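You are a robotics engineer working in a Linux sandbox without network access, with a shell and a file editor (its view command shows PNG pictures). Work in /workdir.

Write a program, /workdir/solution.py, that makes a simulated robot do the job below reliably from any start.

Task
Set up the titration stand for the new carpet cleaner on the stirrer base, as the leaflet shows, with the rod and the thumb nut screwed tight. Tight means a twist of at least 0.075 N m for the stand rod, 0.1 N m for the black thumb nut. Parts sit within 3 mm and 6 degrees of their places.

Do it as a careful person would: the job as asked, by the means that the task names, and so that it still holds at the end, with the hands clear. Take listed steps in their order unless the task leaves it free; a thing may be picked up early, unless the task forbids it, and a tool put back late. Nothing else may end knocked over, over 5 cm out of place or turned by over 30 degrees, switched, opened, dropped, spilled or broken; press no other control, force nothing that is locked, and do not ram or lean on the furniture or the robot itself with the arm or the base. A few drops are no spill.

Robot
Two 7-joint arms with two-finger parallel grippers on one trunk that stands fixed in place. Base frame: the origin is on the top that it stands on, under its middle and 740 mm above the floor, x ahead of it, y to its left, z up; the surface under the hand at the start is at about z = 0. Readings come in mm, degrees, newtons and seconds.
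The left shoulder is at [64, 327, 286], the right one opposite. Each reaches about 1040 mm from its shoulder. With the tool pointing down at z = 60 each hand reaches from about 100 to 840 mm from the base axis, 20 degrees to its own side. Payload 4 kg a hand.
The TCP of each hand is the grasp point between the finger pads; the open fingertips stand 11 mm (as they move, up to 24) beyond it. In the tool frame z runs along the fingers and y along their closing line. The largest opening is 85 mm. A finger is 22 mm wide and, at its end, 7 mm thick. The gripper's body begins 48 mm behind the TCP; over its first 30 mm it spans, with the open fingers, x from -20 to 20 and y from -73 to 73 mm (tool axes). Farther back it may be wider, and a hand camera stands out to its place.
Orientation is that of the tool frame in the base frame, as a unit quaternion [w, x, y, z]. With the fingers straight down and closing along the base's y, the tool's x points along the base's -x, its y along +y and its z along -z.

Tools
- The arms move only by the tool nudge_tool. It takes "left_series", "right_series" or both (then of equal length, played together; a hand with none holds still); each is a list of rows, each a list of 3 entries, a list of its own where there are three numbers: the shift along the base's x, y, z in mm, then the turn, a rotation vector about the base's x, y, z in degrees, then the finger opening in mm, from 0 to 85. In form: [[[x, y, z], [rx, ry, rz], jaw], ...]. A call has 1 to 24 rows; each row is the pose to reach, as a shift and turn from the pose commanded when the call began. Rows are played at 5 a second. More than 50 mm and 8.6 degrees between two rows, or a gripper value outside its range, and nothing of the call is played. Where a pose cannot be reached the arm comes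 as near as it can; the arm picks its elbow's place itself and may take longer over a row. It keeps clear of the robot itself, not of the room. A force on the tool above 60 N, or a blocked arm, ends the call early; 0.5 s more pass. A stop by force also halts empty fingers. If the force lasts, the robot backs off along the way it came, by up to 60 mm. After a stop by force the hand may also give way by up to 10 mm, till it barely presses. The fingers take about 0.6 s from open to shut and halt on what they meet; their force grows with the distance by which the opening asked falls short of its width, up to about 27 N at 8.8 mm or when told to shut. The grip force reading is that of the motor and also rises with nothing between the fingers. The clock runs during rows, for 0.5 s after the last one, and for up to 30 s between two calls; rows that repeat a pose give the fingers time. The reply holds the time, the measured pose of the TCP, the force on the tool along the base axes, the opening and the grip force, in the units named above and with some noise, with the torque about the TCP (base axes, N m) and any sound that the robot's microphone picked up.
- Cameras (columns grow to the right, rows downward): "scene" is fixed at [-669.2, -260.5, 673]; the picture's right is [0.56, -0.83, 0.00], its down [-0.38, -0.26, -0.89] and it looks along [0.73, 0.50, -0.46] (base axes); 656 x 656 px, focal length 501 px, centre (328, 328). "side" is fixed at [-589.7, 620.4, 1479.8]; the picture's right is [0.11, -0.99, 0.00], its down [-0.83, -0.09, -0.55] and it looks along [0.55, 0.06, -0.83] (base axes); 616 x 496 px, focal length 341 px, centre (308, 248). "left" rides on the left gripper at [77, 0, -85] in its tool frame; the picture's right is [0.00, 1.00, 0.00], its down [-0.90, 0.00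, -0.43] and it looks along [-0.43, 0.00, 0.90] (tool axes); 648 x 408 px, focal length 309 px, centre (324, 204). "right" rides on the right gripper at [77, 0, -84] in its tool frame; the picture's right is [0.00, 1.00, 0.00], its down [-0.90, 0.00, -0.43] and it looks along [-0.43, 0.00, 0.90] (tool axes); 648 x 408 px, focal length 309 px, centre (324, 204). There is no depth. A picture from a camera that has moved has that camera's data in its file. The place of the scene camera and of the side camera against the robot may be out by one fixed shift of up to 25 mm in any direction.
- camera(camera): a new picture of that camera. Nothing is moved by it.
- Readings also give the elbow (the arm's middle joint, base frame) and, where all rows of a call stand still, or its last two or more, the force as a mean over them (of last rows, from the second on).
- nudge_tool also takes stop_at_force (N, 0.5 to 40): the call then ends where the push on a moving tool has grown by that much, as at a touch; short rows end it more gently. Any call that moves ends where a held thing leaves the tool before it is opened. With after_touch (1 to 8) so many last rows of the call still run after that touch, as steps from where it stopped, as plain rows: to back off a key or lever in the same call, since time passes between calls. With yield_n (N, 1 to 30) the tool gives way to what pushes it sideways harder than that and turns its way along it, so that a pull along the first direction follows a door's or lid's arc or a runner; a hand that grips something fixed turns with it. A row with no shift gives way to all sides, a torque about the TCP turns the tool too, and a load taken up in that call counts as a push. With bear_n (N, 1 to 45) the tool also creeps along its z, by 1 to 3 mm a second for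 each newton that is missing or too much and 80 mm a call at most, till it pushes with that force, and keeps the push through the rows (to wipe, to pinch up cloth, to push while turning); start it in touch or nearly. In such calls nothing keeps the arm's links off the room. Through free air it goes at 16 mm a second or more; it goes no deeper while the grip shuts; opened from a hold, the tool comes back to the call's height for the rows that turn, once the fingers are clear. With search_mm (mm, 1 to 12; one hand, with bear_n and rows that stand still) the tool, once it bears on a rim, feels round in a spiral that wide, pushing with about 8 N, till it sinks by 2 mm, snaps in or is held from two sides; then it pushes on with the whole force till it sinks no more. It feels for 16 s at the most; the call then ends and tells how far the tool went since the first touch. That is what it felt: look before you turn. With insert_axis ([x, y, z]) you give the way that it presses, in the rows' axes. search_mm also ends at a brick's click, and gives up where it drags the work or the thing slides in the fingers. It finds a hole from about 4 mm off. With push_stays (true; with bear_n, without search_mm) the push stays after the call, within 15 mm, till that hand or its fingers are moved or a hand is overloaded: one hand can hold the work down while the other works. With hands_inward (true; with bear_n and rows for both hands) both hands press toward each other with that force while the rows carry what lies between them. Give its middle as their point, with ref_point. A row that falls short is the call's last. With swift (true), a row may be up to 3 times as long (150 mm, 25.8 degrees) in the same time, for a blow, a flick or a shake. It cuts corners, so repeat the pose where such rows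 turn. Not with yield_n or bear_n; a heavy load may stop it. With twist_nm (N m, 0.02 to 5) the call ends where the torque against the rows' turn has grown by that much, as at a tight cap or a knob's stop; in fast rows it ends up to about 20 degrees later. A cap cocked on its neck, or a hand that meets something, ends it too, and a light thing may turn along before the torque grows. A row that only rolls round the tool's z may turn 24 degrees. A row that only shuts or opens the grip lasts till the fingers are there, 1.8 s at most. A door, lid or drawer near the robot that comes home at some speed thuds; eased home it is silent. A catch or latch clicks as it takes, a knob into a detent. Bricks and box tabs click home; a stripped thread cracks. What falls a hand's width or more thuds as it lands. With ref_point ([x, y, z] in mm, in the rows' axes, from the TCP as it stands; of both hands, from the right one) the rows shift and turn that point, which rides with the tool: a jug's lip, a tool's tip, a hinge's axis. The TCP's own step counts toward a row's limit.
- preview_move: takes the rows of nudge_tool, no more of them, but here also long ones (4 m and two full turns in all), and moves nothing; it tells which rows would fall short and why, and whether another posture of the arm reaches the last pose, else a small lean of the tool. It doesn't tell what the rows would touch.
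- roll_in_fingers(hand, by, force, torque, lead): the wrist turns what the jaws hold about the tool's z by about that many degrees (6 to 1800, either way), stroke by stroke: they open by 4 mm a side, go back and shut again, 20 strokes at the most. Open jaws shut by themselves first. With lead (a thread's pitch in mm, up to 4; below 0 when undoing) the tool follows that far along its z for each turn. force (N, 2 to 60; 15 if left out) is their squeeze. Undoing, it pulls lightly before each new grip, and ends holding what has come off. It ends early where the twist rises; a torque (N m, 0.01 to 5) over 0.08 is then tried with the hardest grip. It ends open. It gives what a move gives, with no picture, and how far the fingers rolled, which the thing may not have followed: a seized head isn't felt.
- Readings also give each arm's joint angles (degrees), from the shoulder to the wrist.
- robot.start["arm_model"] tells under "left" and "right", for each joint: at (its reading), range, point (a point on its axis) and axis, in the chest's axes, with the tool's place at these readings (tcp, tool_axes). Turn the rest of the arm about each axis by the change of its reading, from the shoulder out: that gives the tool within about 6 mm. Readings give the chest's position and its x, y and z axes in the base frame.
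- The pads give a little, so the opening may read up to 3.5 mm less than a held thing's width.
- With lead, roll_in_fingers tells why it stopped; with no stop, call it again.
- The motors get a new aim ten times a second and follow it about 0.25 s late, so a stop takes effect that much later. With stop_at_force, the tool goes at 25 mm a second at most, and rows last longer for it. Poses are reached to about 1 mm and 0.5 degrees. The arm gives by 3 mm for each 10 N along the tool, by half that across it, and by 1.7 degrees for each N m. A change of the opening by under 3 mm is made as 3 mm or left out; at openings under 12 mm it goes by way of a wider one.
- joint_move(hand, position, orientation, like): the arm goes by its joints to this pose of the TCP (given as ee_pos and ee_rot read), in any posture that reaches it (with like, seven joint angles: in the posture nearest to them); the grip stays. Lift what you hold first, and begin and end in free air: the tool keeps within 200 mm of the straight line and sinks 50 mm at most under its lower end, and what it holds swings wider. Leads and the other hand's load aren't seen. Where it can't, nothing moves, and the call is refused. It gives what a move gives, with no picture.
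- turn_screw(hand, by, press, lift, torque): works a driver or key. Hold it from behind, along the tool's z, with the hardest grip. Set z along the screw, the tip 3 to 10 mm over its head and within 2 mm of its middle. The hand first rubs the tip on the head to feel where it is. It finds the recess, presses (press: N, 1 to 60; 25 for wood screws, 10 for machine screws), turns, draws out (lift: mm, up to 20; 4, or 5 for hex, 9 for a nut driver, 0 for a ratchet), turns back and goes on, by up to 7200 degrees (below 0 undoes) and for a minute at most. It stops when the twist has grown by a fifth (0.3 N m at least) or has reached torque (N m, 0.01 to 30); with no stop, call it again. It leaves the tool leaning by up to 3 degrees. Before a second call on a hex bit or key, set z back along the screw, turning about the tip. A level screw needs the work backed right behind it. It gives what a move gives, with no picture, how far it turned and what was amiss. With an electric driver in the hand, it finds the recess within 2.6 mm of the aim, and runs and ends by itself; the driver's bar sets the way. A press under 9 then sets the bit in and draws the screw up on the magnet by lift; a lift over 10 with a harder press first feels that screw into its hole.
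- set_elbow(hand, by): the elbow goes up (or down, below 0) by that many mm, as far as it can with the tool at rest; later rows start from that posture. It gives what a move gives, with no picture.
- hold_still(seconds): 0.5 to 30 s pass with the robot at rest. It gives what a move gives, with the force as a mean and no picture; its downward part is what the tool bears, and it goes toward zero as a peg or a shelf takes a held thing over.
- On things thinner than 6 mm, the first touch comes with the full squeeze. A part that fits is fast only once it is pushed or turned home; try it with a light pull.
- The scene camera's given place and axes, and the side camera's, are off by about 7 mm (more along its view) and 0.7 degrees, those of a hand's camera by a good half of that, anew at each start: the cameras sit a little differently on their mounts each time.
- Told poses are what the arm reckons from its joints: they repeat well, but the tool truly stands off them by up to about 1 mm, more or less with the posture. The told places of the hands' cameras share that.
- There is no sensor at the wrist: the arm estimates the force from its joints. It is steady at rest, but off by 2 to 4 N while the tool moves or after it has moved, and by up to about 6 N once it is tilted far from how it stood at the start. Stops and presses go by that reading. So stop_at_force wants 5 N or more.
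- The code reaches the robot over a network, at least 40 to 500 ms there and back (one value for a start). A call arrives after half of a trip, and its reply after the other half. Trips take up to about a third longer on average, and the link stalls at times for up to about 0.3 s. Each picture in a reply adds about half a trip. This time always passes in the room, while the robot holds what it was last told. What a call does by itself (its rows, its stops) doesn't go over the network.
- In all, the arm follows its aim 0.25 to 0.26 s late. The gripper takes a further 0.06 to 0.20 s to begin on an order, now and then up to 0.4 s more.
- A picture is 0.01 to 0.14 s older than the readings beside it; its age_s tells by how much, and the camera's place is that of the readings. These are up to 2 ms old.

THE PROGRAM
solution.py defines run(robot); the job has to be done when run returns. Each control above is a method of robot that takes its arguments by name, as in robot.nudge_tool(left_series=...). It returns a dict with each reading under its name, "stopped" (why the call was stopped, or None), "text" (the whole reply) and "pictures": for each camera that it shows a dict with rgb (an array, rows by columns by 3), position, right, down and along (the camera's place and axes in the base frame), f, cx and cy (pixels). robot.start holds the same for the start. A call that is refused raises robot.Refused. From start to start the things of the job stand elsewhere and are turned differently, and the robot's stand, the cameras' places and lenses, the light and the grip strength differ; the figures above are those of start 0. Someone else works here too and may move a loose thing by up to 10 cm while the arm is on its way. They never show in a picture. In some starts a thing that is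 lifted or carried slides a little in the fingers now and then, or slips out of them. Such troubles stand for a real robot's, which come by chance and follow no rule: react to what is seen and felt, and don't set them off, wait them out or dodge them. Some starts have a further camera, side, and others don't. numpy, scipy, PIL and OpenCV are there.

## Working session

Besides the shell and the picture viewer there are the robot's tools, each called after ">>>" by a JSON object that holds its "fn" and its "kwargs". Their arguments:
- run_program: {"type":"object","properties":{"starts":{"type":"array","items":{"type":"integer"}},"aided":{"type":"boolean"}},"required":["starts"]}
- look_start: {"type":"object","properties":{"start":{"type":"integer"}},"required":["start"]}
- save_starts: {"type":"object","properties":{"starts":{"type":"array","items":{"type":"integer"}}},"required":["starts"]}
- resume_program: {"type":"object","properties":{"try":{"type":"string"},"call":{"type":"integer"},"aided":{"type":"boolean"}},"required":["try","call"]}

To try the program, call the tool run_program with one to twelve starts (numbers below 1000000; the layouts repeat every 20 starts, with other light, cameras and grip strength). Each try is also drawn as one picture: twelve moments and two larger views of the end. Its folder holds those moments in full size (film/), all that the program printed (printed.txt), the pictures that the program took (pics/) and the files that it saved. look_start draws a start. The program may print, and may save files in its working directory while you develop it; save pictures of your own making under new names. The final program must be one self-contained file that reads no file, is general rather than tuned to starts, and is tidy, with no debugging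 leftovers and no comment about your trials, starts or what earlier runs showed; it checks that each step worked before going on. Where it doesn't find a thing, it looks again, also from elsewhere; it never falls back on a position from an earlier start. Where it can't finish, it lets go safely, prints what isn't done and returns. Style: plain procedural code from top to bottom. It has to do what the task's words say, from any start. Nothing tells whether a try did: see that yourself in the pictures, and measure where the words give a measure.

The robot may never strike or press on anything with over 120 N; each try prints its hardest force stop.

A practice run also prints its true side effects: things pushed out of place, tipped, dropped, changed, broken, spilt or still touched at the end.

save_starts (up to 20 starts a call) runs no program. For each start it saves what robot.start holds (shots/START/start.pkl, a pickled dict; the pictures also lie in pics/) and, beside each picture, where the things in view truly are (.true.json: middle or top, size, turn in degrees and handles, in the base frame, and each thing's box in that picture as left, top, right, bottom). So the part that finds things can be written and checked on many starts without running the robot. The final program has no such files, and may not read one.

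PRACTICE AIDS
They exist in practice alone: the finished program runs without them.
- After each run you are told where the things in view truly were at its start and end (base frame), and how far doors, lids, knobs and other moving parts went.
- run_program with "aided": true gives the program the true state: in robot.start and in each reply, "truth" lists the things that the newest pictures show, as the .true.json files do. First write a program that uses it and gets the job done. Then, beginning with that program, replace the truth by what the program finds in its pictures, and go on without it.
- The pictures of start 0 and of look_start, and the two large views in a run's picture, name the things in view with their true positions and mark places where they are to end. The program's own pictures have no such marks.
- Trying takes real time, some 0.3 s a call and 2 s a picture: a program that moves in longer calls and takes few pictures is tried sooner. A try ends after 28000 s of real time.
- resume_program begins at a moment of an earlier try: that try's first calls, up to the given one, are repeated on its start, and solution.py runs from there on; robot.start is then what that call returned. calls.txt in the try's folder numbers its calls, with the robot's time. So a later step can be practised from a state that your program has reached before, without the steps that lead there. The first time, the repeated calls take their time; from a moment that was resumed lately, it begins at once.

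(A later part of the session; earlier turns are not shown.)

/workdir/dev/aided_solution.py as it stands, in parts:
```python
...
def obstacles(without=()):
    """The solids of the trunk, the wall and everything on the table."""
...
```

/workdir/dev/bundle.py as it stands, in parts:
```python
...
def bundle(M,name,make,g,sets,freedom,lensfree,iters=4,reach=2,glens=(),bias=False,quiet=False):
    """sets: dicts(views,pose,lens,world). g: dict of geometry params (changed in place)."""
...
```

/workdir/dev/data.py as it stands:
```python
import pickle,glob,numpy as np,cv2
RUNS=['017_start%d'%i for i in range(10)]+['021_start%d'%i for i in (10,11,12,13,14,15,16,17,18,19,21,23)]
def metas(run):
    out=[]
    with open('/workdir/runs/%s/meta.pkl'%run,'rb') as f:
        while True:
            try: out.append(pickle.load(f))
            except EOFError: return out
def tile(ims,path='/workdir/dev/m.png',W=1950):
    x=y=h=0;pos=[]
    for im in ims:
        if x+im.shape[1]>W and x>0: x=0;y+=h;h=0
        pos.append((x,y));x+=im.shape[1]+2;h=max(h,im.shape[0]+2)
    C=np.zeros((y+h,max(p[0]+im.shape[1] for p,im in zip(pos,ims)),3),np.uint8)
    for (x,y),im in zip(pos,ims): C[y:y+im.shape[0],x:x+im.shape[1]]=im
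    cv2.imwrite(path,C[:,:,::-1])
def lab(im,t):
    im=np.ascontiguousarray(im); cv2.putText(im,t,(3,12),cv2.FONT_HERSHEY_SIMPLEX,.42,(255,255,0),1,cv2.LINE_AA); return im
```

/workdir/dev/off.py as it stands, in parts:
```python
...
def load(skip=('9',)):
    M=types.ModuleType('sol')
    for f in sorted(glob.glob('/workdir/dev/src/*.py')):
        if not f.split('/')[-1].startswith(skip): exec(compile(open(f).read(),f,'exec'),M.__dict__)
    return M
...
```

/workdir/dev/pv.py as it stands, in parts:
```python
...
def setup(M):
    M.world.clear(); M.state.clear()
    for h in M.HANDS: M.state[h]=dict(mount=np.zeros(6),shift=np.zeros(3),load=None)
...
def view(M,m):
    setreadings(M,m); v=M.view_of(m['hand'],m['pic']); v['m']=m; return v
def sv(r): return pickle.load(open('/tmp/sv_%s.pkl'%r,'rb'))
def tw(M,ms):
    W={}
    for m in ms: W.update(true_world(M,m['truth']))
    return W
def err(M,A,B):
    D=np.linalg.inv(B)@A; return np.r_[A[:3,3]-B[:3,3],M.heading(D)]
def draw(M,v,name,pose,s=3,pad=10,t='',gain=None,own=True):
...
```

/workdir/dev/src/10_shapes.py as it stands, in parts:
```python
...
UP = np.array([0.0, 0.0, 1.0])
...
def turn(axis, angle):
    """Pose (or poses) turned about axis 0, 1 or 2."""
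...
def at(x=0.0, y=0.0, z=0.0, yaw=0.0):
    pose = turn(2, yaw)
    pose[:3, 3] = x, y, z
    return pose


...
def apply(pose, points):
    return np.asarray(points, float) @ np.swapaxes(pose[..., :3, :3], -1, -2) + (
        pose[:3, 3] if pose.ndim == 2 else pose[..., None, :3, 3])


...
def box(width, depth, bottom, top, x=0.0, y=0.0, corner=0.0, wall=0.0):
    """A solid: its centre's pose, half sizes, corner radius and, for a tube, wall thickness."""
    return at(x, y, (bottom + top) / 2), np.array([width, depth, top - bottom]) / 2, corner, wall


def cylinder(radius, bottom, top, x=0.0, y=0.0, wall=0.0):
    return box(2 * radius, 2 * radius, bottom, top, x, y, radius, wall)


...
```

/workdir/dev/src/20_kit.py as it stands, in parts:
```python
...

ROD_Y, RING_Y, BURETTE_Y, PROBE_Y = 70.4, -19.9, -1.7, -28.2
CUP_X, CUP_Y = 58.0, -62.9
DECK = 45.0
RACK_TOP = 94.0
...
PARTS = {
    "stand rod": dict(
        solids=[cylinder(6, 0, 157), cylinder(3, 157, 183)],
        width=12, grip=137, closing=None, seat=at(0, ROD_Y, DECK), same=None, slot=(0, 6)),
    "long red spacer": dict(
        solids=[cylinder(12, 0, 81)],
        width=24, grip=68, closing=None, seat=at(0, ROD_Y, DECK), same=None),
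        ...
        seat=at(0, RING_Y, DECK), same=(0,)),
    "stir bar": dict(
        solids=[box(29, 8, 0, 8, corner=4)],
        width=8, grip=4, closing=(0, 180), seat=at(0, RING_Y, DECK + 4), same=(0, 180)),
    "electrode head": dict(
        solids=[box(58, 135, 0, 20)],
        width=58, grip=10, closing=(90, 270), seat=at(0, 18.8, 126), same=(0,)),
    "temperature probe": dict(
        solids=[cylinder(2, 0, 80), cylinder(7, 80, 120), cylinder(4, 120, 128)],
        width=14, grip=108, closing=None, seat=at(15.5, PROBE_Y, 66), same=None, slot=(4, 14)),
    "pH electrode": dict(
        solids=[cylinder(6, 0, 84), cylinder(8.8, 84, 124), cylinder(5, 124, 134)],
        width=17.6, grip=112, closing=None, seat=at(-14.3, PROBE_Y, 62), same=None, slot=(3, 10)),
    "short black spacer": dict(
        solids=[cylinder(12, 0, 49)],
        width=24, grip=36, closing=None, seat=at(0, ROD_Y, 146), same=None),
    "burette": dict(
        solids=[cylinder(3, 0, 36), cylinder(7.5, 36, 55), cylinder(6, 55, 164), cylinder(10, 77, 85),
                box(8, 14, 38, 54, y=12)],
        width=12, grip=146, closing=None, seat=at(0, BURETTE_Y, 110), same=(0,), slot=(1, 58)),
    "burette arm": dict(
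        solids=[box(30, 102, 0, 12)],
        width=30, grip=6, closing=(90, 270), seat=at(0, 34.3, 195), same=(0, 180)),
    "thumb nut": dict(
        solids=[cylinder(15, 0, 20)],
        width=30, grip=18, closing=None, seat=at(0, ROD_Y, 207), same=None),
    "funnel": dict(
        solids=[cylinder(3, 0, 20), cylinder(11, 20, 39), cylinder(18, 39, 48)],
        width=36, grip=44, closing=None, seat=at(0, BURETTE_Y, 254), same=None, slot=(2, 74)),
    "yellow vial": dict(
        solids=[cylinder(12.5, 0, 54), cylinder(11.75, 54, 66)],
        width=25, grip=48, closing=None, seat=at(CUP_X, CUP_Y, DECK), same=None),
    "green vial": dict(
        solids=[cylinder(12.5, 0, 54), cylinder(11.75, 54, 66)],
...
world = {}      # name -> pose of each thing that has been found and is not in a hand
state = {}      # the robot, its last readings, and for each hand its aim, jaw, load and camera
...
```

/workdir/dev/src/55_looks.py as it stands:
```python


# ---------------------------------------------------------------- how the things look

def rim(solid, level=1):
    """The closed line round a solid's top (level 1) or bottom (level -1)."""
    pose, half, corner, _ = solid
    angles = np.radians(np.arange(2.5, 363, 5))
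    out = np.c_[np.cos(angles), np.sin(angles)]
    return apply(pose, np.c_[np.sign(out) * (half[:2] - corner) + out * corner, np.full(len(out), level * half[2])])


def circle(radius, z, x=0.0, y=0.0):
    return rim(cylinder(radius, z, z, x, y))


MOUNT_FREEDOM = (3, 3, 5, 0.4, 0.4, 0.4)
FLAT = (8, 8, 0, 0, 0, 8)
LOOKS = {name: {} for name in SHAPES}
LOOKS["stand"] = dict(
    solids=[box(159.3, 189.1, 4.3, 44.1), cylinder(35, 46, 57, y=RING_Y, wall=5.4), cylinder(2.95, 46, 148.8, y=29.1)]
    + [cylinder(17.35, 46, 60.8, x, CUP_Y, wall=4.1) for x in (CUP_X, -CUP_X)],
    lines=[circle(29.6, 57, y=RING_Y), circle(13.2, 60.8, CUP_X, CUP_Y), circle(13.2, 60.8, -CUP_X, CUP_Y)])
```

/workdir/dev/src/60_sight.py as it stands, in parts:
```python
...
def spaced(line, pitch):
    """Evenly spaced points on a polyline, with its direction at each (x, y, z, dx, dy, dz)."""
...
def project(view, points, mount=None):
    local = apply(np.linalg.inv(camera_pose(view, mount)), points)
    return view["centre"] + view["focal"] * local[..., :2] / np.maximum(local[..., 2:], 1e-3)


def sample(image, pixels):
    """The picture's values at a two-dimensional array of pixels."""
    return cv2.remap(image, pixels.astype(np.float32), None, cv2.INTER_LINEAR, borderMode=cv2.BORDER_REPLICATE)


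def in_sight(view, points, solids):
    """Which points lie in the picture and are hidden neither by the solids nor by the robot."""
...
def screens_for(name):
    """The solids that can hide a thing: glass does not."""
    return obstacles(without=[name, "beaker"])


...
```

View /workdir/dev/m.png

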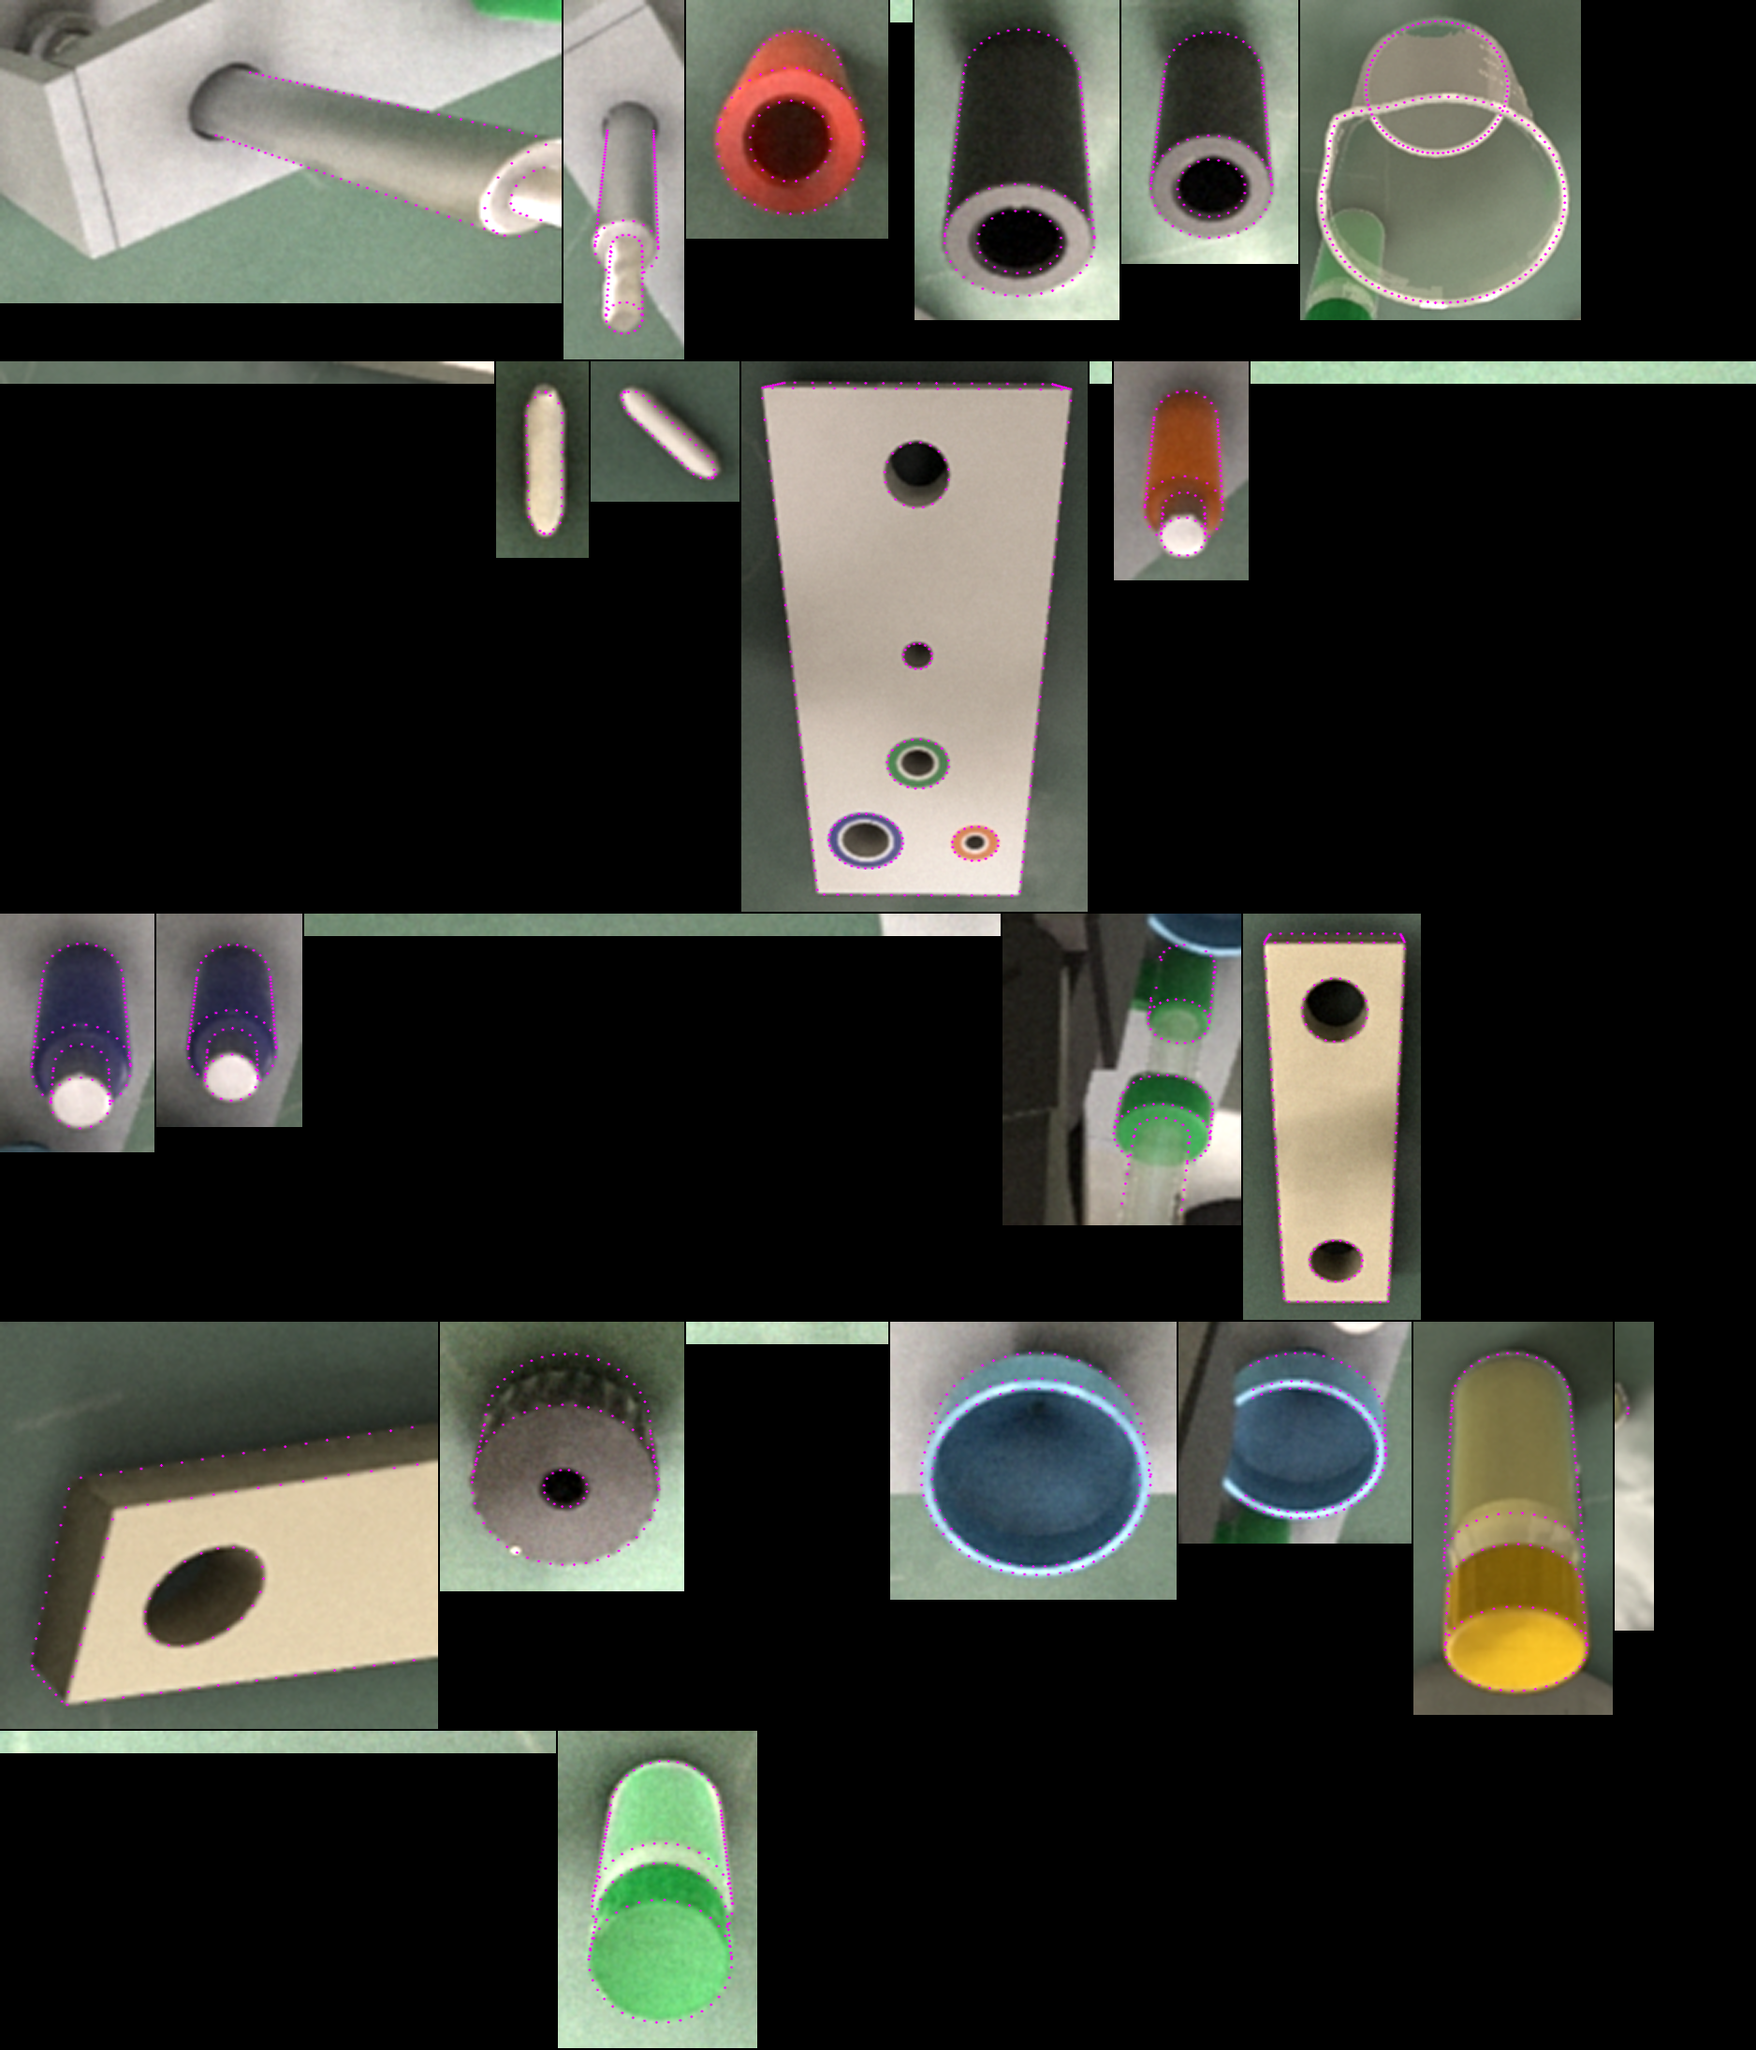

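```bash
cd /workdir && cat > /tmp/t4.py <<'E'
import sys; sys.path.insert(0,'/workdir/dev')
from pv import *
M=load(); CAL=pickle.load(open('/tmp/cal.pkl','rb'))
PT={'red':('long red spacer',[(9,0,81),(-9,0,81),(0,9,81),(0,-9,81)]),'black':('short black spacer',[(9,0,49),(-9,0,49),(0,9,49),(0,-9,49)]),'nut':('thumb nut',[(9,0,20),(-9,0,20),(0,9,20),(0,-9,20)]),
'ycap':('yellow vial',[(0,0,66),(5,0,66)]),'gcap':('green vial',[(0,0,66),(5,0,66)]),'head':('electrode head',[(15,30,20),(-15,0,20)]),'arm':('burette arm',[(0,0,12),(0,15,12)]),'bar':('stir bar',[(0,0,5),(6,0,5)]),
'deck':('stand',[(-50,50,45),(50,20,45)]),'ring':('stand',[(32.3,-20,57),(-32.3,-20,57)]),'ycup':('stand',[(58+15.3,-63,61),(58-15.3,-63,61)]),'gcup':('stand',[(-58+15.3,-63,61),(-58-15.3,-63,61)]),
'funnel':('funnel',[(8,0,44),(-8,0,44)]),'orange':('temperature probe',[(0,0,100)]),'navy':('pH electrode',[(0,0,100)]),'collar':('burette',[(8,0,83),(-8,0,83)]),'rack':('rack',[(-75,8,94),(75,-8,94),(-115,0,94)]),'leaf':('leaflet',[(-100,10,20),(100,10,20),(0,10,20)])}
S={k:[] for k in list(PT)+['table','ref']}
rng=np.random.default_rng(0)
for r in RUNS:
    setup(M); ms=sv(r); W=tw(M,ms); M.world.update(W)
    for m in ms:
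        h=m['hand']; M.state[h].update(mount=CAL[r][h][0],shift=CAL[r][h][1]); v=view(M,m); L=np.log(v['image']+6)
        g=M.apply(W['stand'],np.c_[rng.uniform(-520,350,400),rng.uniform(-230,200,400),np.zeros(400)]); g=g[M.in_sight(v,g,M.obstacles())]
        if len(g)<40: continue
        t=M.sample(L,M.project(v,g)[None])[0]; ref=np.median(t,0); S['table']+=list(t[:10]-ref); S['ref'].append(ref-ref.mean())
        for k,(n,P) in PT.items():
            if n not in W: continue
            P=M.apply(W[n],P); ok=M.in_sight(v,P,M.screens_for(n)) if k!='rack' else M.in_sight(v,P,M.obstacles())
            if ok.any(): S[k]+=list(M.sample(L,M.project(v,P[ok])[None])[0]-ref)
import matplotlib; matplotlib.use('Agg'); import matplotlib.pyplot as plt
f,ax=plt.subplots(1,2,figsize=(19,10))
for i,(k,a) in enumerate(S.items()):
    a=np.array(a); F=np.c_[a.mean(1),a[:,0]-a[:,1],a[:,2]-a[:,1]]
    print(k,len(a),*[np.percentile(F[:,j],[5,50,95]) for j in range(3)])
    if k!='ref': ax[0].scatter(F[::3,1],F[::3,2],s=5,label=k,color=plt.cm.tab20(i)); ax[1].scatter(F[::3,1],F[::3,0],s=5,color=plt.cm.tab20(i))
ax[0].legend(markerscale=4); plt.tight_layout(); plt.savefig('/workdir/dev/m.png',dpi=90)
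E
python3 /tmp/t4.py; grep -h "load gripped" runs/021_start16/log.txt | cut -c1-60
```

```text
 158.0   load gripped stand rod op 11.9 F [-0.4, -0.8, 0.8] 
 405.8   load gripped long red spacer op 22.9 F [1.0, -0.1, 
 448.3   load gripped beaker op 60.3 F [1.4, -0.9, 0.9] [-0.
 477.6   load gripped stir bar op 8.4 F [-0.3, -0.3, 0.3] [0
 506.9   load gripped electrode head op 58.0 F [-0.4, -0.7, 
 541.2   load gripped temperature probe op 13.6 F [0.6, -1.2
 571.6   load gripped pH electrode op 17.7 F [1.0, -0.4, 1.2
 607.2   load gripped short black spacer op 23.2 F [-0.2, -0
 637.3   load gripped burette op 11.9 F [0.4, -1.9, 0.7] [0.
 668.3   load gripped burette arm op 29.9 F [-0.1, -0.4, 1.1
 704.0   load gripped thumb nut op 28.7 F [3.3, 0.8, 2.0] [0
 966.5   load gripped funnel op 36.0 F [0.1, 0.1, 0.4] [-1. 
 994.2   load gripped yellow vial op 24.9 F [0.1, 1.4, 0.6] 
1039.3   load gripped green vial op 24.9 F [0.9, 2.5, 1.4] [Traceback (most recent call last):
  File "/tmp/t4.py", line 21, in <module>
    import matplotlib; matplotlib.use('Agg'); import matplotlib.pyplot as plt
    ^^^^^^^^^^^^^^^^^
ModuleNotFoundError: No module named 'matplotlib'
```

```bash
cd /workdir && python3 - <<'E'
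s=open('/tmp/t4.py').read()
s=s[:s.index('import matplotlib')]+'''
for i,(k,a) in enumerate(S.items()):
    a=np.array(a); F=np.c_[a.mean(1),a[:,0]-a[:,1],a[:,2]-a[:,1]]
    print('%7s'%k,len(a),*[np.percentile(F[:,j],[5,50,95]) for j in range(3)])
'''
open('/tmp/t4.py','w').write(s)
E
python3 /tmp/t4.py
```

```text
    red 697 [-0.2   0.02  0.28] [0.69 0.96 1.14] [-0.19 -0.07  0.04]
  black 880 [-0.57 -0.31 -0.04] [0.15 0.19 0.22] [0.07 0.11 0.13]
    nut 1158 [-0.63 -0.39 -0.05] [0.17 0.2  0.23] [0.07 0.11 0.14]
   ycap 345 [0.15 0.41 0.58] [0.2  0.32 0.36] [-1.25 -0.92 -0.46]
   gcap 301 [-0.09  0.11  0.43] [-0.84 -0.63 -0.23] [-0.52 -0.42 -0.2 ]
   head 552 [0.71 0.87 0.98] [0.11 0.18 0.21] [0.06 0.09 0.18]
    arm 590 [0.63 0.76 0.87] [0.14 0.21 0.24] [-0.05 -0.02  0.06]
    bar 598 [0.62 0.81 0.97] [0.11 0.17 0.2 ] [0.06 0.1  0.16]
   deck 849 [0.67 0.83 0.92] [0.12 0.17 0.19] [0.08 0.1  0.16]
   ring 738 [-0.54 -0.31 -0.09] [0.17 0.2  0.23] [0.07 0.11 0.13]
   ycup 706 [0.35 0.48 0.59] [0.2  0.3  0.35] [-0.87 -0.65 -0.4 ]
   gcup 725 [0.06 0.22 0.37] [-0.64 -0.46 -0.25] [-0.42 -0.32 -0.2 ]
 funnel 174 [-0.48 -0.1   0.23] [-0.25 -0.19 -0.08] [0.28 0.33 0.36]
 orange 57 [-0.44 -0.15  0.89] [0.17 0.79 0.84] [-0.8  -0.62  0.14]
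   navy 58 [-0.66 -0.38  0.87] [0.04 0.1  0.19] [0.14 0.65 0.79]
 collar 230 [-0.4   0.17  0.37] [-0.72 -0.36  0.03] [-0.48 -0.27  0.  ]
   rack 497 [0.22 0.38 0.5 ] [0.13 0.16 0.18] [0.1  0.13 0.15]
   leaf 910 [0.38 0.71 0.89] [0.15 0.2  0.23] [-0.03  0.05  0.09]
  table 5160 [-0.29 -0.    0.21] [-0.03  0.    0.08] [-0.03  0.    0.04]
    ref 516 [-0.  0.  0.] [-0.2  -0.14 -0.08] [-0.23 -0.17 -0.12]
```

```bash
cd /workdir && python3 - <<'E'
p='/workdir/dev/src/20_kit.py'
s=open(p).read()
s=s.replace('cylinder(3, 157, 183)','cylinder(3, 157, 182)').replace('[cylinder(12, 0, 81)]','[cylinder(11.9, 0, 81.3)]').replace('[cylinder(12, 0, 49)]','[cylinder(11.9, 0, 49)]')
s=s.replace('box(58, 135, 0, 20)','box(58.2, 135.3, 0, 20.3)').replace('seat=at(0, 18.8, 126)','seat=at(0, 18.75, 126)')
s=s.replace('[cylinder(2, 0, 80), cylinder(7, 80, 120), cylinder(4, 120, 128)]','[cylinder(2, 0, 82), cylinder(6.7, 82, 120.5), cylinder(3.6, 120.5, 128.7)]').replace('at(15.5, PROBE_Y, 66)','at(15.6, -28.8, 66)')
s=s.replace('[cylinder(6, 0, 84), cylinder(8.8, 84, 124), cylinder(5, 124, 134)]','[cylinder(6, 0, 85), cylinder(8.6, 85, 123), cylinder(4.8, 123, 134)]').replace('at(-14.3, PROBE_Y, 62)','at(-14.3, -28.3, 62)')
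s=s.replace('ROD_Y, RING_Y, BURETTE_Y, PROBE_Y = 70.4, -19.9, -1.7, -28.2','ROD_Y, RING_Y, BURETTE_Y = 70.35, -19.9, -1.7')
s=s.replace('''[cylinder(3, 0, 36), cylinder(7.5, 36, 55), cylinder(6, 55, 164), cylinder(10, 77, 85),
                box(8, 14, 38, 54, y=12)]''','''[cylinder(3, 0, 37), cylinder(7.4, 37, 55), cylinder(10.1, 77.7, 84.6), box(3.9, 12, 40, 49, y=12.3),
                cylinder(5.9, 55, 164)]''')
s=s.replace('[cylinder(15, 0, 20)]','[cylinder(14.9, 0, 20.2)]').replace('cylinder(18, 39, 48)','cylinder(18.2, 38.6, 48.1)')
s=s.replace('[cylinder(12.5, 0, 54), cylinder(11.75, 54, 66)]','[cylinder(12.5, 1, 46.7), cylinder(11.5, 52.7, 66)]')
open(p,'w').write(s)
p='/workdir/dev/src/55_looks.py'
s=open(p).read()
s=s[:s.index('MOUNT_FREEDOM')]+'''def row(x, y, z, count=8):
    """Points on a line; each coordinate is one value or a pair for the two ends."""
    return np.stack([np.linspace(*np.resize(value, 2), count) for value in (x, y, z)], -1)


def beaker_rim(angles):
    radius = 29.9 + 4.7 * np.clip(1 - np.abs(angles) / 21, 0, 1)
    return np.c_[radius * np.cos(np.radians(angles)), radius * np.sin(np.radians(angles)), np.full(len(angles), 80.3)]


# Brightness, red over green and blue over green (logarithms, against the table's), and how far each may stray.
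COLOURS = {
    "table": ((0, 0, 0), (0.6, 0.1, 0.08)),
    "white": ((0.85, 0.18, 0.07), (0.35, 0.14, 0.18)),
    "grey": ((0.35, 0.16, 0.13), (0.3, 0.1, 0.1)),
    "dark": ((-0.65, 0.19, 0.11), (0.65, 0.11, 0.12)),
    "red": ((-0.1, 0.95, -0.07), (0.7, 0.42, 0.3)),
    "orange": ((0, 0.75, -0.65), (0.7, 0.3, 0.35)),
    "yellow": ((0.4, 0.3, -0.85), (0.6, 0.25, 0.55)),
    "green": ((0.1, -0.62, -0.4), (0.7, 0.4, 0.28)),
    "blue": ((0, -0.19, 0.33), (0.7, 0.18, 0.17)),
    "navy": ((-0.3, 0.1, 0.65), (0.7, 0.2, 0.35)),
}


def vial_look(colour):
    return dict(spots=[(colour, 1, circle(7, 66)), (colour, -0.5, circle(17, 66))])


# For each thing: spots where a colour is expected (weight above 0) or ruled out (below 0), all points of
# a spot at one height; edges besides those of its solids; and solids, where it looks unlike its shape.
LOOKS = {
    "stand": dict(
        spots=[("white", 0.25, rim(box(140, 170, DECK, DECK, corner=70))), ("dark", 0.25, circle(32.3, 57, y=RING_Y)),
               ("yellow", 0.3, circle(15.3, 60, CUP_X, CUP_Y)), ("green", 0.3, circle(15.3, 60, -CUP_X, CUP_Y))],
        solids=[box(159.3, 189.1, 4.3, 44.1), cylinder(35, 46, 57, y=RING_Y, wall=5.4), cylinder(2.95, 46, 148.8, y=29.1),
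                cylinder(17.35, 46, 60.8, CUP_X, CUP_Y, wall=4.1), cylinder(17.35, 46, 60.8, -CUP_X, CUP_Y, wall=4.1)],
        lines=[circle(29.6, 57, y=RING_Y), circle(13.2, 60.8, CUP_X, CUP_Y), circle(13.2, 60.8, -CUP_X, CUP_Y)]),
    "rack": dict(
        spots=[("grey", 0.25, row((-120, 120), y, RACK_TOP, 16)) for y in (-12, 12)]
        + [("blue", 0.25, circle(12, 120)), ("navy", 0.2, circle(4, 115, 50)), ("orange", 0.2, circle(3, 115, 100))],
        solids=[box(250, 34, 86, RACK_TOP)]),
    "leaflet": dict(
        spots=[("white", 1, row((-205, 205), 6, 10, 30)), ("white", -0.5, row((-205, 205), -8, 10, 30)),
               ("white", -0.25, row(-218, (4, 30), 20)), ("white", -0.25, row(218, (4, 30), 20))],
        solids=[], lines=list(apply(turn(0, -27.0), [row(-210, 0, (0, 297)), row(210, 0, (0, 297)), row((-210, 210), 0, 0)]))),
    "stand rod": dict(),
    "long red spacer": dict(
        spots=[("red", 0.7, circle(9.3, 81)), ("red", 0.3, circle(4, 40)), ("red", -0.5, circle(17, 81))],
        lines=[circle(6.6, 81.3)]),
    "beaker": dict(
        spots=[("glint", 1, circle(29.9, 80)), ("glint", 0.5, circle(26, 2)),
               ("glint", -0.6, circle(37, 80)), ("glint", -0.6, circle(23, 80))],
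        solids=[], lines=[beaker_rim(np.arange(-180, 181, 3.0)), circle(26.1, 2)]),
    "stir bar": dict(
        spots=[("white", 1, row((-11, 11), 0, 5)), ("white", -1, rim(box(42, 19, 5, 5, corner=9.5)))],
        solids=[], lines=[rim(box(30, 6.4, 5, 5, corner=3.2))]),
    "electrode head": dict(
        spots=[("white", 1, rim(box(50, 127, 20, 20))), ("white", -0.6, rim(box(70, 147, 20, 20))),
               ("white", -0.15, circle(3, 20, 0, 51.6)), ("white", -0.15, circle(7.5, 20, -14.3, -47))],
        lines=[circle(radius, 20.3, x, y) for radius, x, y in (
            (6.4, 0, 51.6), (3.3, 0, 10.5), (7.8, 0, -20.5), (10.1, -14.3, -47), (6.3, 15.6, -47.55))]),
    "temperature probe": dict(),
    "pH electrode": dict(),
    "short black spacer": dict(
        spots=[("dark", 0.7, circle(8, 49)), ("dark", 0.3, circle(6, 15)), ("dark", -0.7, circle(16.5, 49))],
        lines=[circle(6.6, 49)]),
    "burette": dict(),
    "burette arm": dict(
        spots=[("white", 1, rim(box(23, 95, 12, 12))), ("white", -0.6, rim(box(40, 112, 12, 12))),
               ("white", -0.2, circle(3, 12, 0, 36)), ("white", -0.2, circle(3, 12, 0, -36))],
        lines=[circle(7.35, 12, 0, 36), circle(7.35, 12, 0, -36)]),
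    "thumb nut": dict(
        spots=[("dark", 1, circle(11, 20)), ("dark", -0.8, circle(20, 20))],
        lines=[circle(3.5, 20.2)]),
    "funnel": dict(solids=[cylinder(18.2, 38.6, 48.1)], lines=[circle(16.5, 48.1)]),
    "yellow vial": vial_look("yellow"),
    "green vial": vial_look("green"),
}
MOUNT_FREEDOM = (3, 3, 5, 0.4, 0.4, 0.4)
FLAT = (8, 8, 0, 0, 0, 8)
'''
open(p,'w').write(s)
E
cat > dev/src/65_search.py <<'E'


# ---------------------------------------------------------------- searching pictures

def likeness(view, colour):
    """How much each pixel looks like a colour, from 0 to 1. A glint is a thin bright line."""
    logs = np.log(view["image"] + 6)
    tints = cv2.transform(logs, np.array([[1 / 3, 1 / 3, 1 / 3], [1, -1, 0], [0, -1, 1]]))
    if colour == "glint":
        ground = cv2.morphologyEx(tints[..., 0], cv2.MORPH_OPEN, np.ones((7, 7)))
        return np.clip((tints[..., 0] - ground - 0.03) / 0.13, 0, 1)
    few = tints[::4, ::4].reshape(-1, 3)
    greenish = few[np.argsort(np.abs(few[:, 1] + few[:, 2] + 0.33))[:max(300, np.sum(np.abs(few[:, 1] + few[:, 2] + 0.33) < 0.12))]]
    middle, stray = np.array(COLOURS[colour])
    away = cv2.transform(tints, np.c_[np.diag(1 / stray), -(np.median(greenish, 0) + middle) / stray])
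    return np.exp(-cv2.transform(away * away, np.ones((1, 3))) ** 2)


def evidence(views, colour, points, weights):
    """How much the pictures show a colour at an array of points, with a weight for each picture and point."""
    total = sum(weight * sample(likeness(view, colour), project(view, points))
                for view, weight in zip(views, weights) if weight.any())
    return total / (sum(weights) + 0.1)


def candidates(name, views, centre, reach, count):
    """The poses on the table, within reach of a point, where the pictures' colours suit a thing best."""
    spots, cell = LOOKS[name]["spots"], 2.5 if name in PARTS else 4.0
    size = max(np.abs(points[:, :2]).max() for _, _, points in spots)
    steps = np.arange(-reach - size, reach + size, cell)
    grid = np.stack(np.meshgrid(steps + centre[0], steps + centre[1], [0.0]), -1)[:, :, 0]
    coarse, solids = grid[2::4, 2::4] + spots[0][2][0] * UP, screens_for(name)
    weights = [cv2.resize(in_sight(view, coarse.reshape(-1, 3), solids).reshape(coarse.shape[:2]).astype(np.float32),
                          grid.shape[:2]) for view in views]
    if not any(weight.any() for weight in weights):
        return []
    maps = [weight * evidence(views, colour, grid + points[0] * UP, weights) for colour, weight, points in spots]
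    marks = [spaced(points, max(cell, size / 6))[:, :3] for _, _, points in spots]
    is_round = name in PARTS and (PARTS[name]["same"] is None or name == "beaker")
    best, best_yaw = np.full(grid.shape[:2], -1.0), np.zeros(grid.shape[:2])
    for yaw in np.arange(0, 360, 360 if is_round else min(15, 250 / size)):
        score = np.zeros(grid.shape[:2], np.float32)
        for values, points in zip(maps, marks):
            shifts = np.rint(apply(turn(2, yaw), points) / cell).astype(int)
            score += sum(np.roll(values, (-y, -x), (0, 1)) for x, y, _ in shifts) / len(shifts)
        best_yaw[score > best] = yaw
        best = np.maximum(best, score)
    best[np.abs(grid - centre)[..., :2].max(-1) > reach] = -1
    found = []
    for _ in range(count):
        peak = np.unravel_index(best.argmax(), best.shape)
        found.append((best[peak], at(*grid[peak], best_yaw[peak])))
        best[np.linalg.norm(grid - grid[peak], axis=-1) < 15] = -1
    return found
E
cat > /tmp/t5.py <<'E'
import sys; sys.path.insert(0,'/workdir/dev')
from pv import *
M=load(); CAL=pickle.load(open('/tmp/cal.pkl','rb'))
ORDER=['rack','leaflet','electrode head','burette arm','long red spacer','yellow vial','green vial','short black spacer','thumb nut','stir bar','beaker']
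def show(n,C,W,vs,reaches=(5,3,2,1.5)):
    o=[]; best=None
    for sc,p in C:
        q,s=M.fit(n,p,vs,M.FLAT,reaches); e=np.linalg.norm((q-W[n])[:2,3]) if n in W else -1
        o.append('%.2f/%.2f/%.0f'%(sc,s,e))
        if best is None or sc*s>best[0]: best=sc*s,q,p
    return o,best
for r in RUNS[int(sys.argv[1])::int(sys.argv[2])]:
    setup(M); ms=sv(r); W=tw(M,ms); V=[view(M,m) for m in ms]; t=time.time()
    vs=V[:1]; o,b=show('stand',M.candidates('stand',vs,np.array([400,100,0.]),500,2),W,vs,(10,7,5,3)); print(r,'stand',o,err(M,b[2],W['stand']),'%.1fs'%(time.time()-t))
    for h in M.HANDS: M.state[h].update(mount=CAL[r][h][0],shift=CAL[r][h][1])
    M.world['stand']=W['stand']; vs=[v for v in V if v['m']['tag']!='cal']
    for n in ORDER:
        t=time.time(); C=M.candidates(n,vs,M.apply(W['stand'],[-100,0,0]),520,3); t1=time.time()-t
        o,b=show(n,C,W,vs); M.world[n]=b[1]
        print('   %-20s'%n,*o,err(M,b[1],W[n])[[0,1,3]] if n in W else '','%.1fs %.1fs'%(t1,time.time()-t),flush=True)
        if n=='rack':
            for k,p in M.PARTS.items():
                if 'slot' in p: M.world[k]=b[1]@M.at((p['slot'][0]-2)*50,0,p['slot'][1])
E
export OMP_NUM_THREADS=1 OPENBLAS_NUM_THREADS=1; python3 /tmp/t5.py 0 11 > /tmp/o1 2>&1 & python3 /tmp/t5.py 13 11 >/tmp/o2 2>&1; wait; cat /tmp/o1 /tmp/o2
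```

```text
017_start0 stand ['0.59/0.72/4', '0.36/0.73/4'] [ 0.47 -4.34  0.   -1.3 ] 0.4s
   rack                 0.79/0.46/2 0.55/0.39/18 0.52/0.37/14 [ 1.61  0.87 -1.67] 1.0s 1.3s
   leaflet              0.77/0.74/2 0.71/0.50/37 0.71/0.48/55 [ 1.36 -1.73  0.14] 1.5s 1.9s
   electrode head       0.89/0.94/1 0.62/0.47/29 0.53/0.39/21 [ 0.55 -0.47 -0.04] 1.9s 2.5s
   burette arm          0.88/0.90/1 0.48/0.55/22 0.48/0.49/22 [ 0.42  0.37 -0.  ] 1.7s 2.2s
   long red spacer      0.60/0.96/0 0.33/0.23/18 0.26/0.36/12 [  0.22   0.3  -65.01] 1.1s 1.4s
   yellow vial          0.75/0.92/1 0.32/0.36/11 0.27/0.51/445 [ 0.1   0.6  91.53] 1.0s 1.4s
   green vial           0.81/0.93/0 0.29/0.63/417 0.26/0.32/6 [   0.04    0.03 -126.21] 1.0s 1.5s
   short black spacer   0.56/0.89/0 0.52/0.42/492 0.52/0.43/550 [   0.04    0.15 -166.23] 1.1s 1.4s
   thumb nut            0.77/0.91/1 0.47/0.13/688 0.44/0.33/287 [   0.53   -0.73 -104.54] 1.0s 1.2s
   stir bar             0.95/1.00/1 0.84/0.96/162 0.83/0.96/171 [-0.17  0.51 -0.5 ] 1.0s 1.2s
   beaker               0.91/0.77/1 0.24/0.25/630 0.23/0.25/435 [   0.38   -0.52 -123.52] 1.2s 1.5s
021_start11 stand ['0.68/0.74/4', '0.42/0.67/4'] [ 3.47 -2.34  0.   -1.3 ] 0.3s
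   rack                 0.72/0.47/7 0.54/0.33/10 0.49/0.28/15 [6.67 1.85 0.09] 0.7s 1.0s
   leaflet              0.89/0.74/2 0.74/0.56/40 0.73/0.43/54 [ 1.2  -1.64  0.03] 1.1s 1.5s
   electrode head       0.93/0.99/2 0.64/0.50/29 0.54/0.45/20 [-0.74  1.39 -0.11] 1.6s 2.1s
   burette arm          0.85/0.85/1 0.46/0.46/21 0.45/0.44/21 [-0.65  0.4  -0.06] 1.4s 1.8s
   long red spacer      0.69/0.98/2 0.35/0.20/18 0.25/0.28/16 [ -0.94   1.61 -66.87] 0.8s 1.2s
   yellow vial          0.94/0.93/1 0.30/0.41/219 0.22/0.57/207 [ -0.54   0.82 -72.76] 0.8s 1.2s
   green vial           0.89/0.93/1 0.21/0.40/10 0.21/0.46/154 [  -0.92    0.43 -130.66] 0.8s 1.3s
   short black spacer   0.73/0.91/1 0.54/0.19/617 0.45/0.23/613 [-0.36  0.97 56.99] 0.9s 1.2s
   thumb nut            0.84/0.75/1 0.62/0.30/793 0.32/0.20/823 [  -0.07    0.73 -110.94] 0.8s 1.1s
   stir bar             0.97/1.00/1 0.83/0.92/432 0.81/0.92/395 [ -1.31   0.26 179.86] 1.0s 1.2s
   beaker               1.07/0.94/1 0.20/0.16/11 0.18/0.08/168 [-0.45  0.75  0.47] 1.1s 1.4s
021_start13 stand ['0.67/0.80/2', '0.41/0.74/3'] [0.57 2.07 0.   0.8 ] 0.4s
   rack                 0.66/0.60/3 0.47/0.44/18 0.47/0.29/15 [ 2.84  1.58 -0.14] 1.1s 1.4s
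   leaflet              0.73/0.69/2 0.70/0.54/37 0.69/0.54/55 [ 1.56 -0.14  0.18] 1.5s 2.0s
   electrode head       0.91/0.97/0 0.65/0.45/28 0.54/0.38/21 [-0.42 -0.01 -0.63] 2.2s 2.8s
   burette arm          0.79/0.89/1 0.43/0.50/22 0.43/0.00/307 [  -0.41    0.69 -179.74] 1.9s 2.5s
   long red spacer      0.66/0.96/1 0.25/0.26/18 0.25/0.19/18 [  -0.51    0.2  -144.84] 1.2s 1.7s
   yellow vial          0.95/0.87/1 0.31/0.47/299 0.31/0.55/309 [-0.5   0.06 95.42] 1.1s 1.7s
   green vial           0.81/0.93/1 0.25/0.46/8 0.22/0.32/229 [-1.03  0.03 75.04] 1.1s 1.6s
   short black spacer   0.64/0.90/1 0.59/0.06/295 0.58/0.36/395 [ -0.54   0.12 -58.9 ] 1.2s 1.6s
   thumb nut            0.84/0.81/1 0.62/0.53/451 0.60/0.14/356 [ -0.28  -0.55 -50.5 ] 1.1s 1.5s
   stir bar             0.89/0.99/1 0.82/0.99/86 0.81/0.99/135 [  -1.21    0.12 -179.54] 1.2s 1.5s
   beaker               1.03/0.77/1 0.23/0.16/15 0.22/0.14/407 [-0.47  0.21 56.07] 1.4s 1.8s
```

```bash
cd /workdir && cat > /tmp/t6.py <<'E'
import sys; sys.path.insert(0,'/workdir/dev')
from bundle import *
M=load(); CAL=pickle.load(open('/tmp/cal.pkl','rb')); sets=[]; setup(M)
for r in RUNS[::4]:
    ms=sv(r); V=[view(M,m) for m in ms]; W=tw(M,ms)
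    for h in M.HANDS:
        sets.append(dict(views=[v for v in V if v['hand']==h],pose=W['rack'],lens=CAL[r][h][0],shift=CAL[r][h][1],true=W['rack'],world=W))
def make(g):
    return dict(solids=[M.box(g['L'],g['W'],g['b'],g['h']),M.box(g['L2'],g['W2'],0,g['h2'])])
g=dict(L=250,W=34,b=86,h=94,L2=250,W2=50,h2=4)
for R in (6,4,2): bundle(M,'rack',make,g,sets,(1,1,0,0,0,.3),np.zeros(6),iters=4,reach=R,quiet=True)
E=np.array([err(M,S['pose'],S['true']) for S in sets]); print(E.mean(0),E.std(0))
ims=[]
for S in sets[1],sets[3]:
    h=S['views'][0]['hand']; M.state[h].update(mount=S['lens'],shift=S['shift']); M.world.clear(); M.world.update(S['world'])
    ims+=[draw(M,v,'rack',S['pose'],s=3,gain=230,pad=20) for v in S['views'][:3]]
tile(ims)
E
python3 /tmp/t6.py
```

```text
rack med 0.855 {'L': 253.76, 'W': 39.29, 'b': 92.74, 'h': 93.81, 'L2': 254.45, 'W2': 57.77, 'h2': 3.25} bias 0.00 []
rack med 0.377 {'L': 254.33, 'W': 40.02, 'b': 94.15, 'h': 94.17, 'L2': 256.86, 'W2': 59.06, 'h2': 4.94} bias 0.00 []
rack med 0.294 {'L': 255.33, 'W': 40.04, 'b': 94.16, 'h': 94.16, 'L2': 258.77, 'W2': 59.41, 'h2': 5.82} bias 0.00 []
[-0.83 -1.44  0.    0.04] [0.41 0.18 0.   0.06]
```

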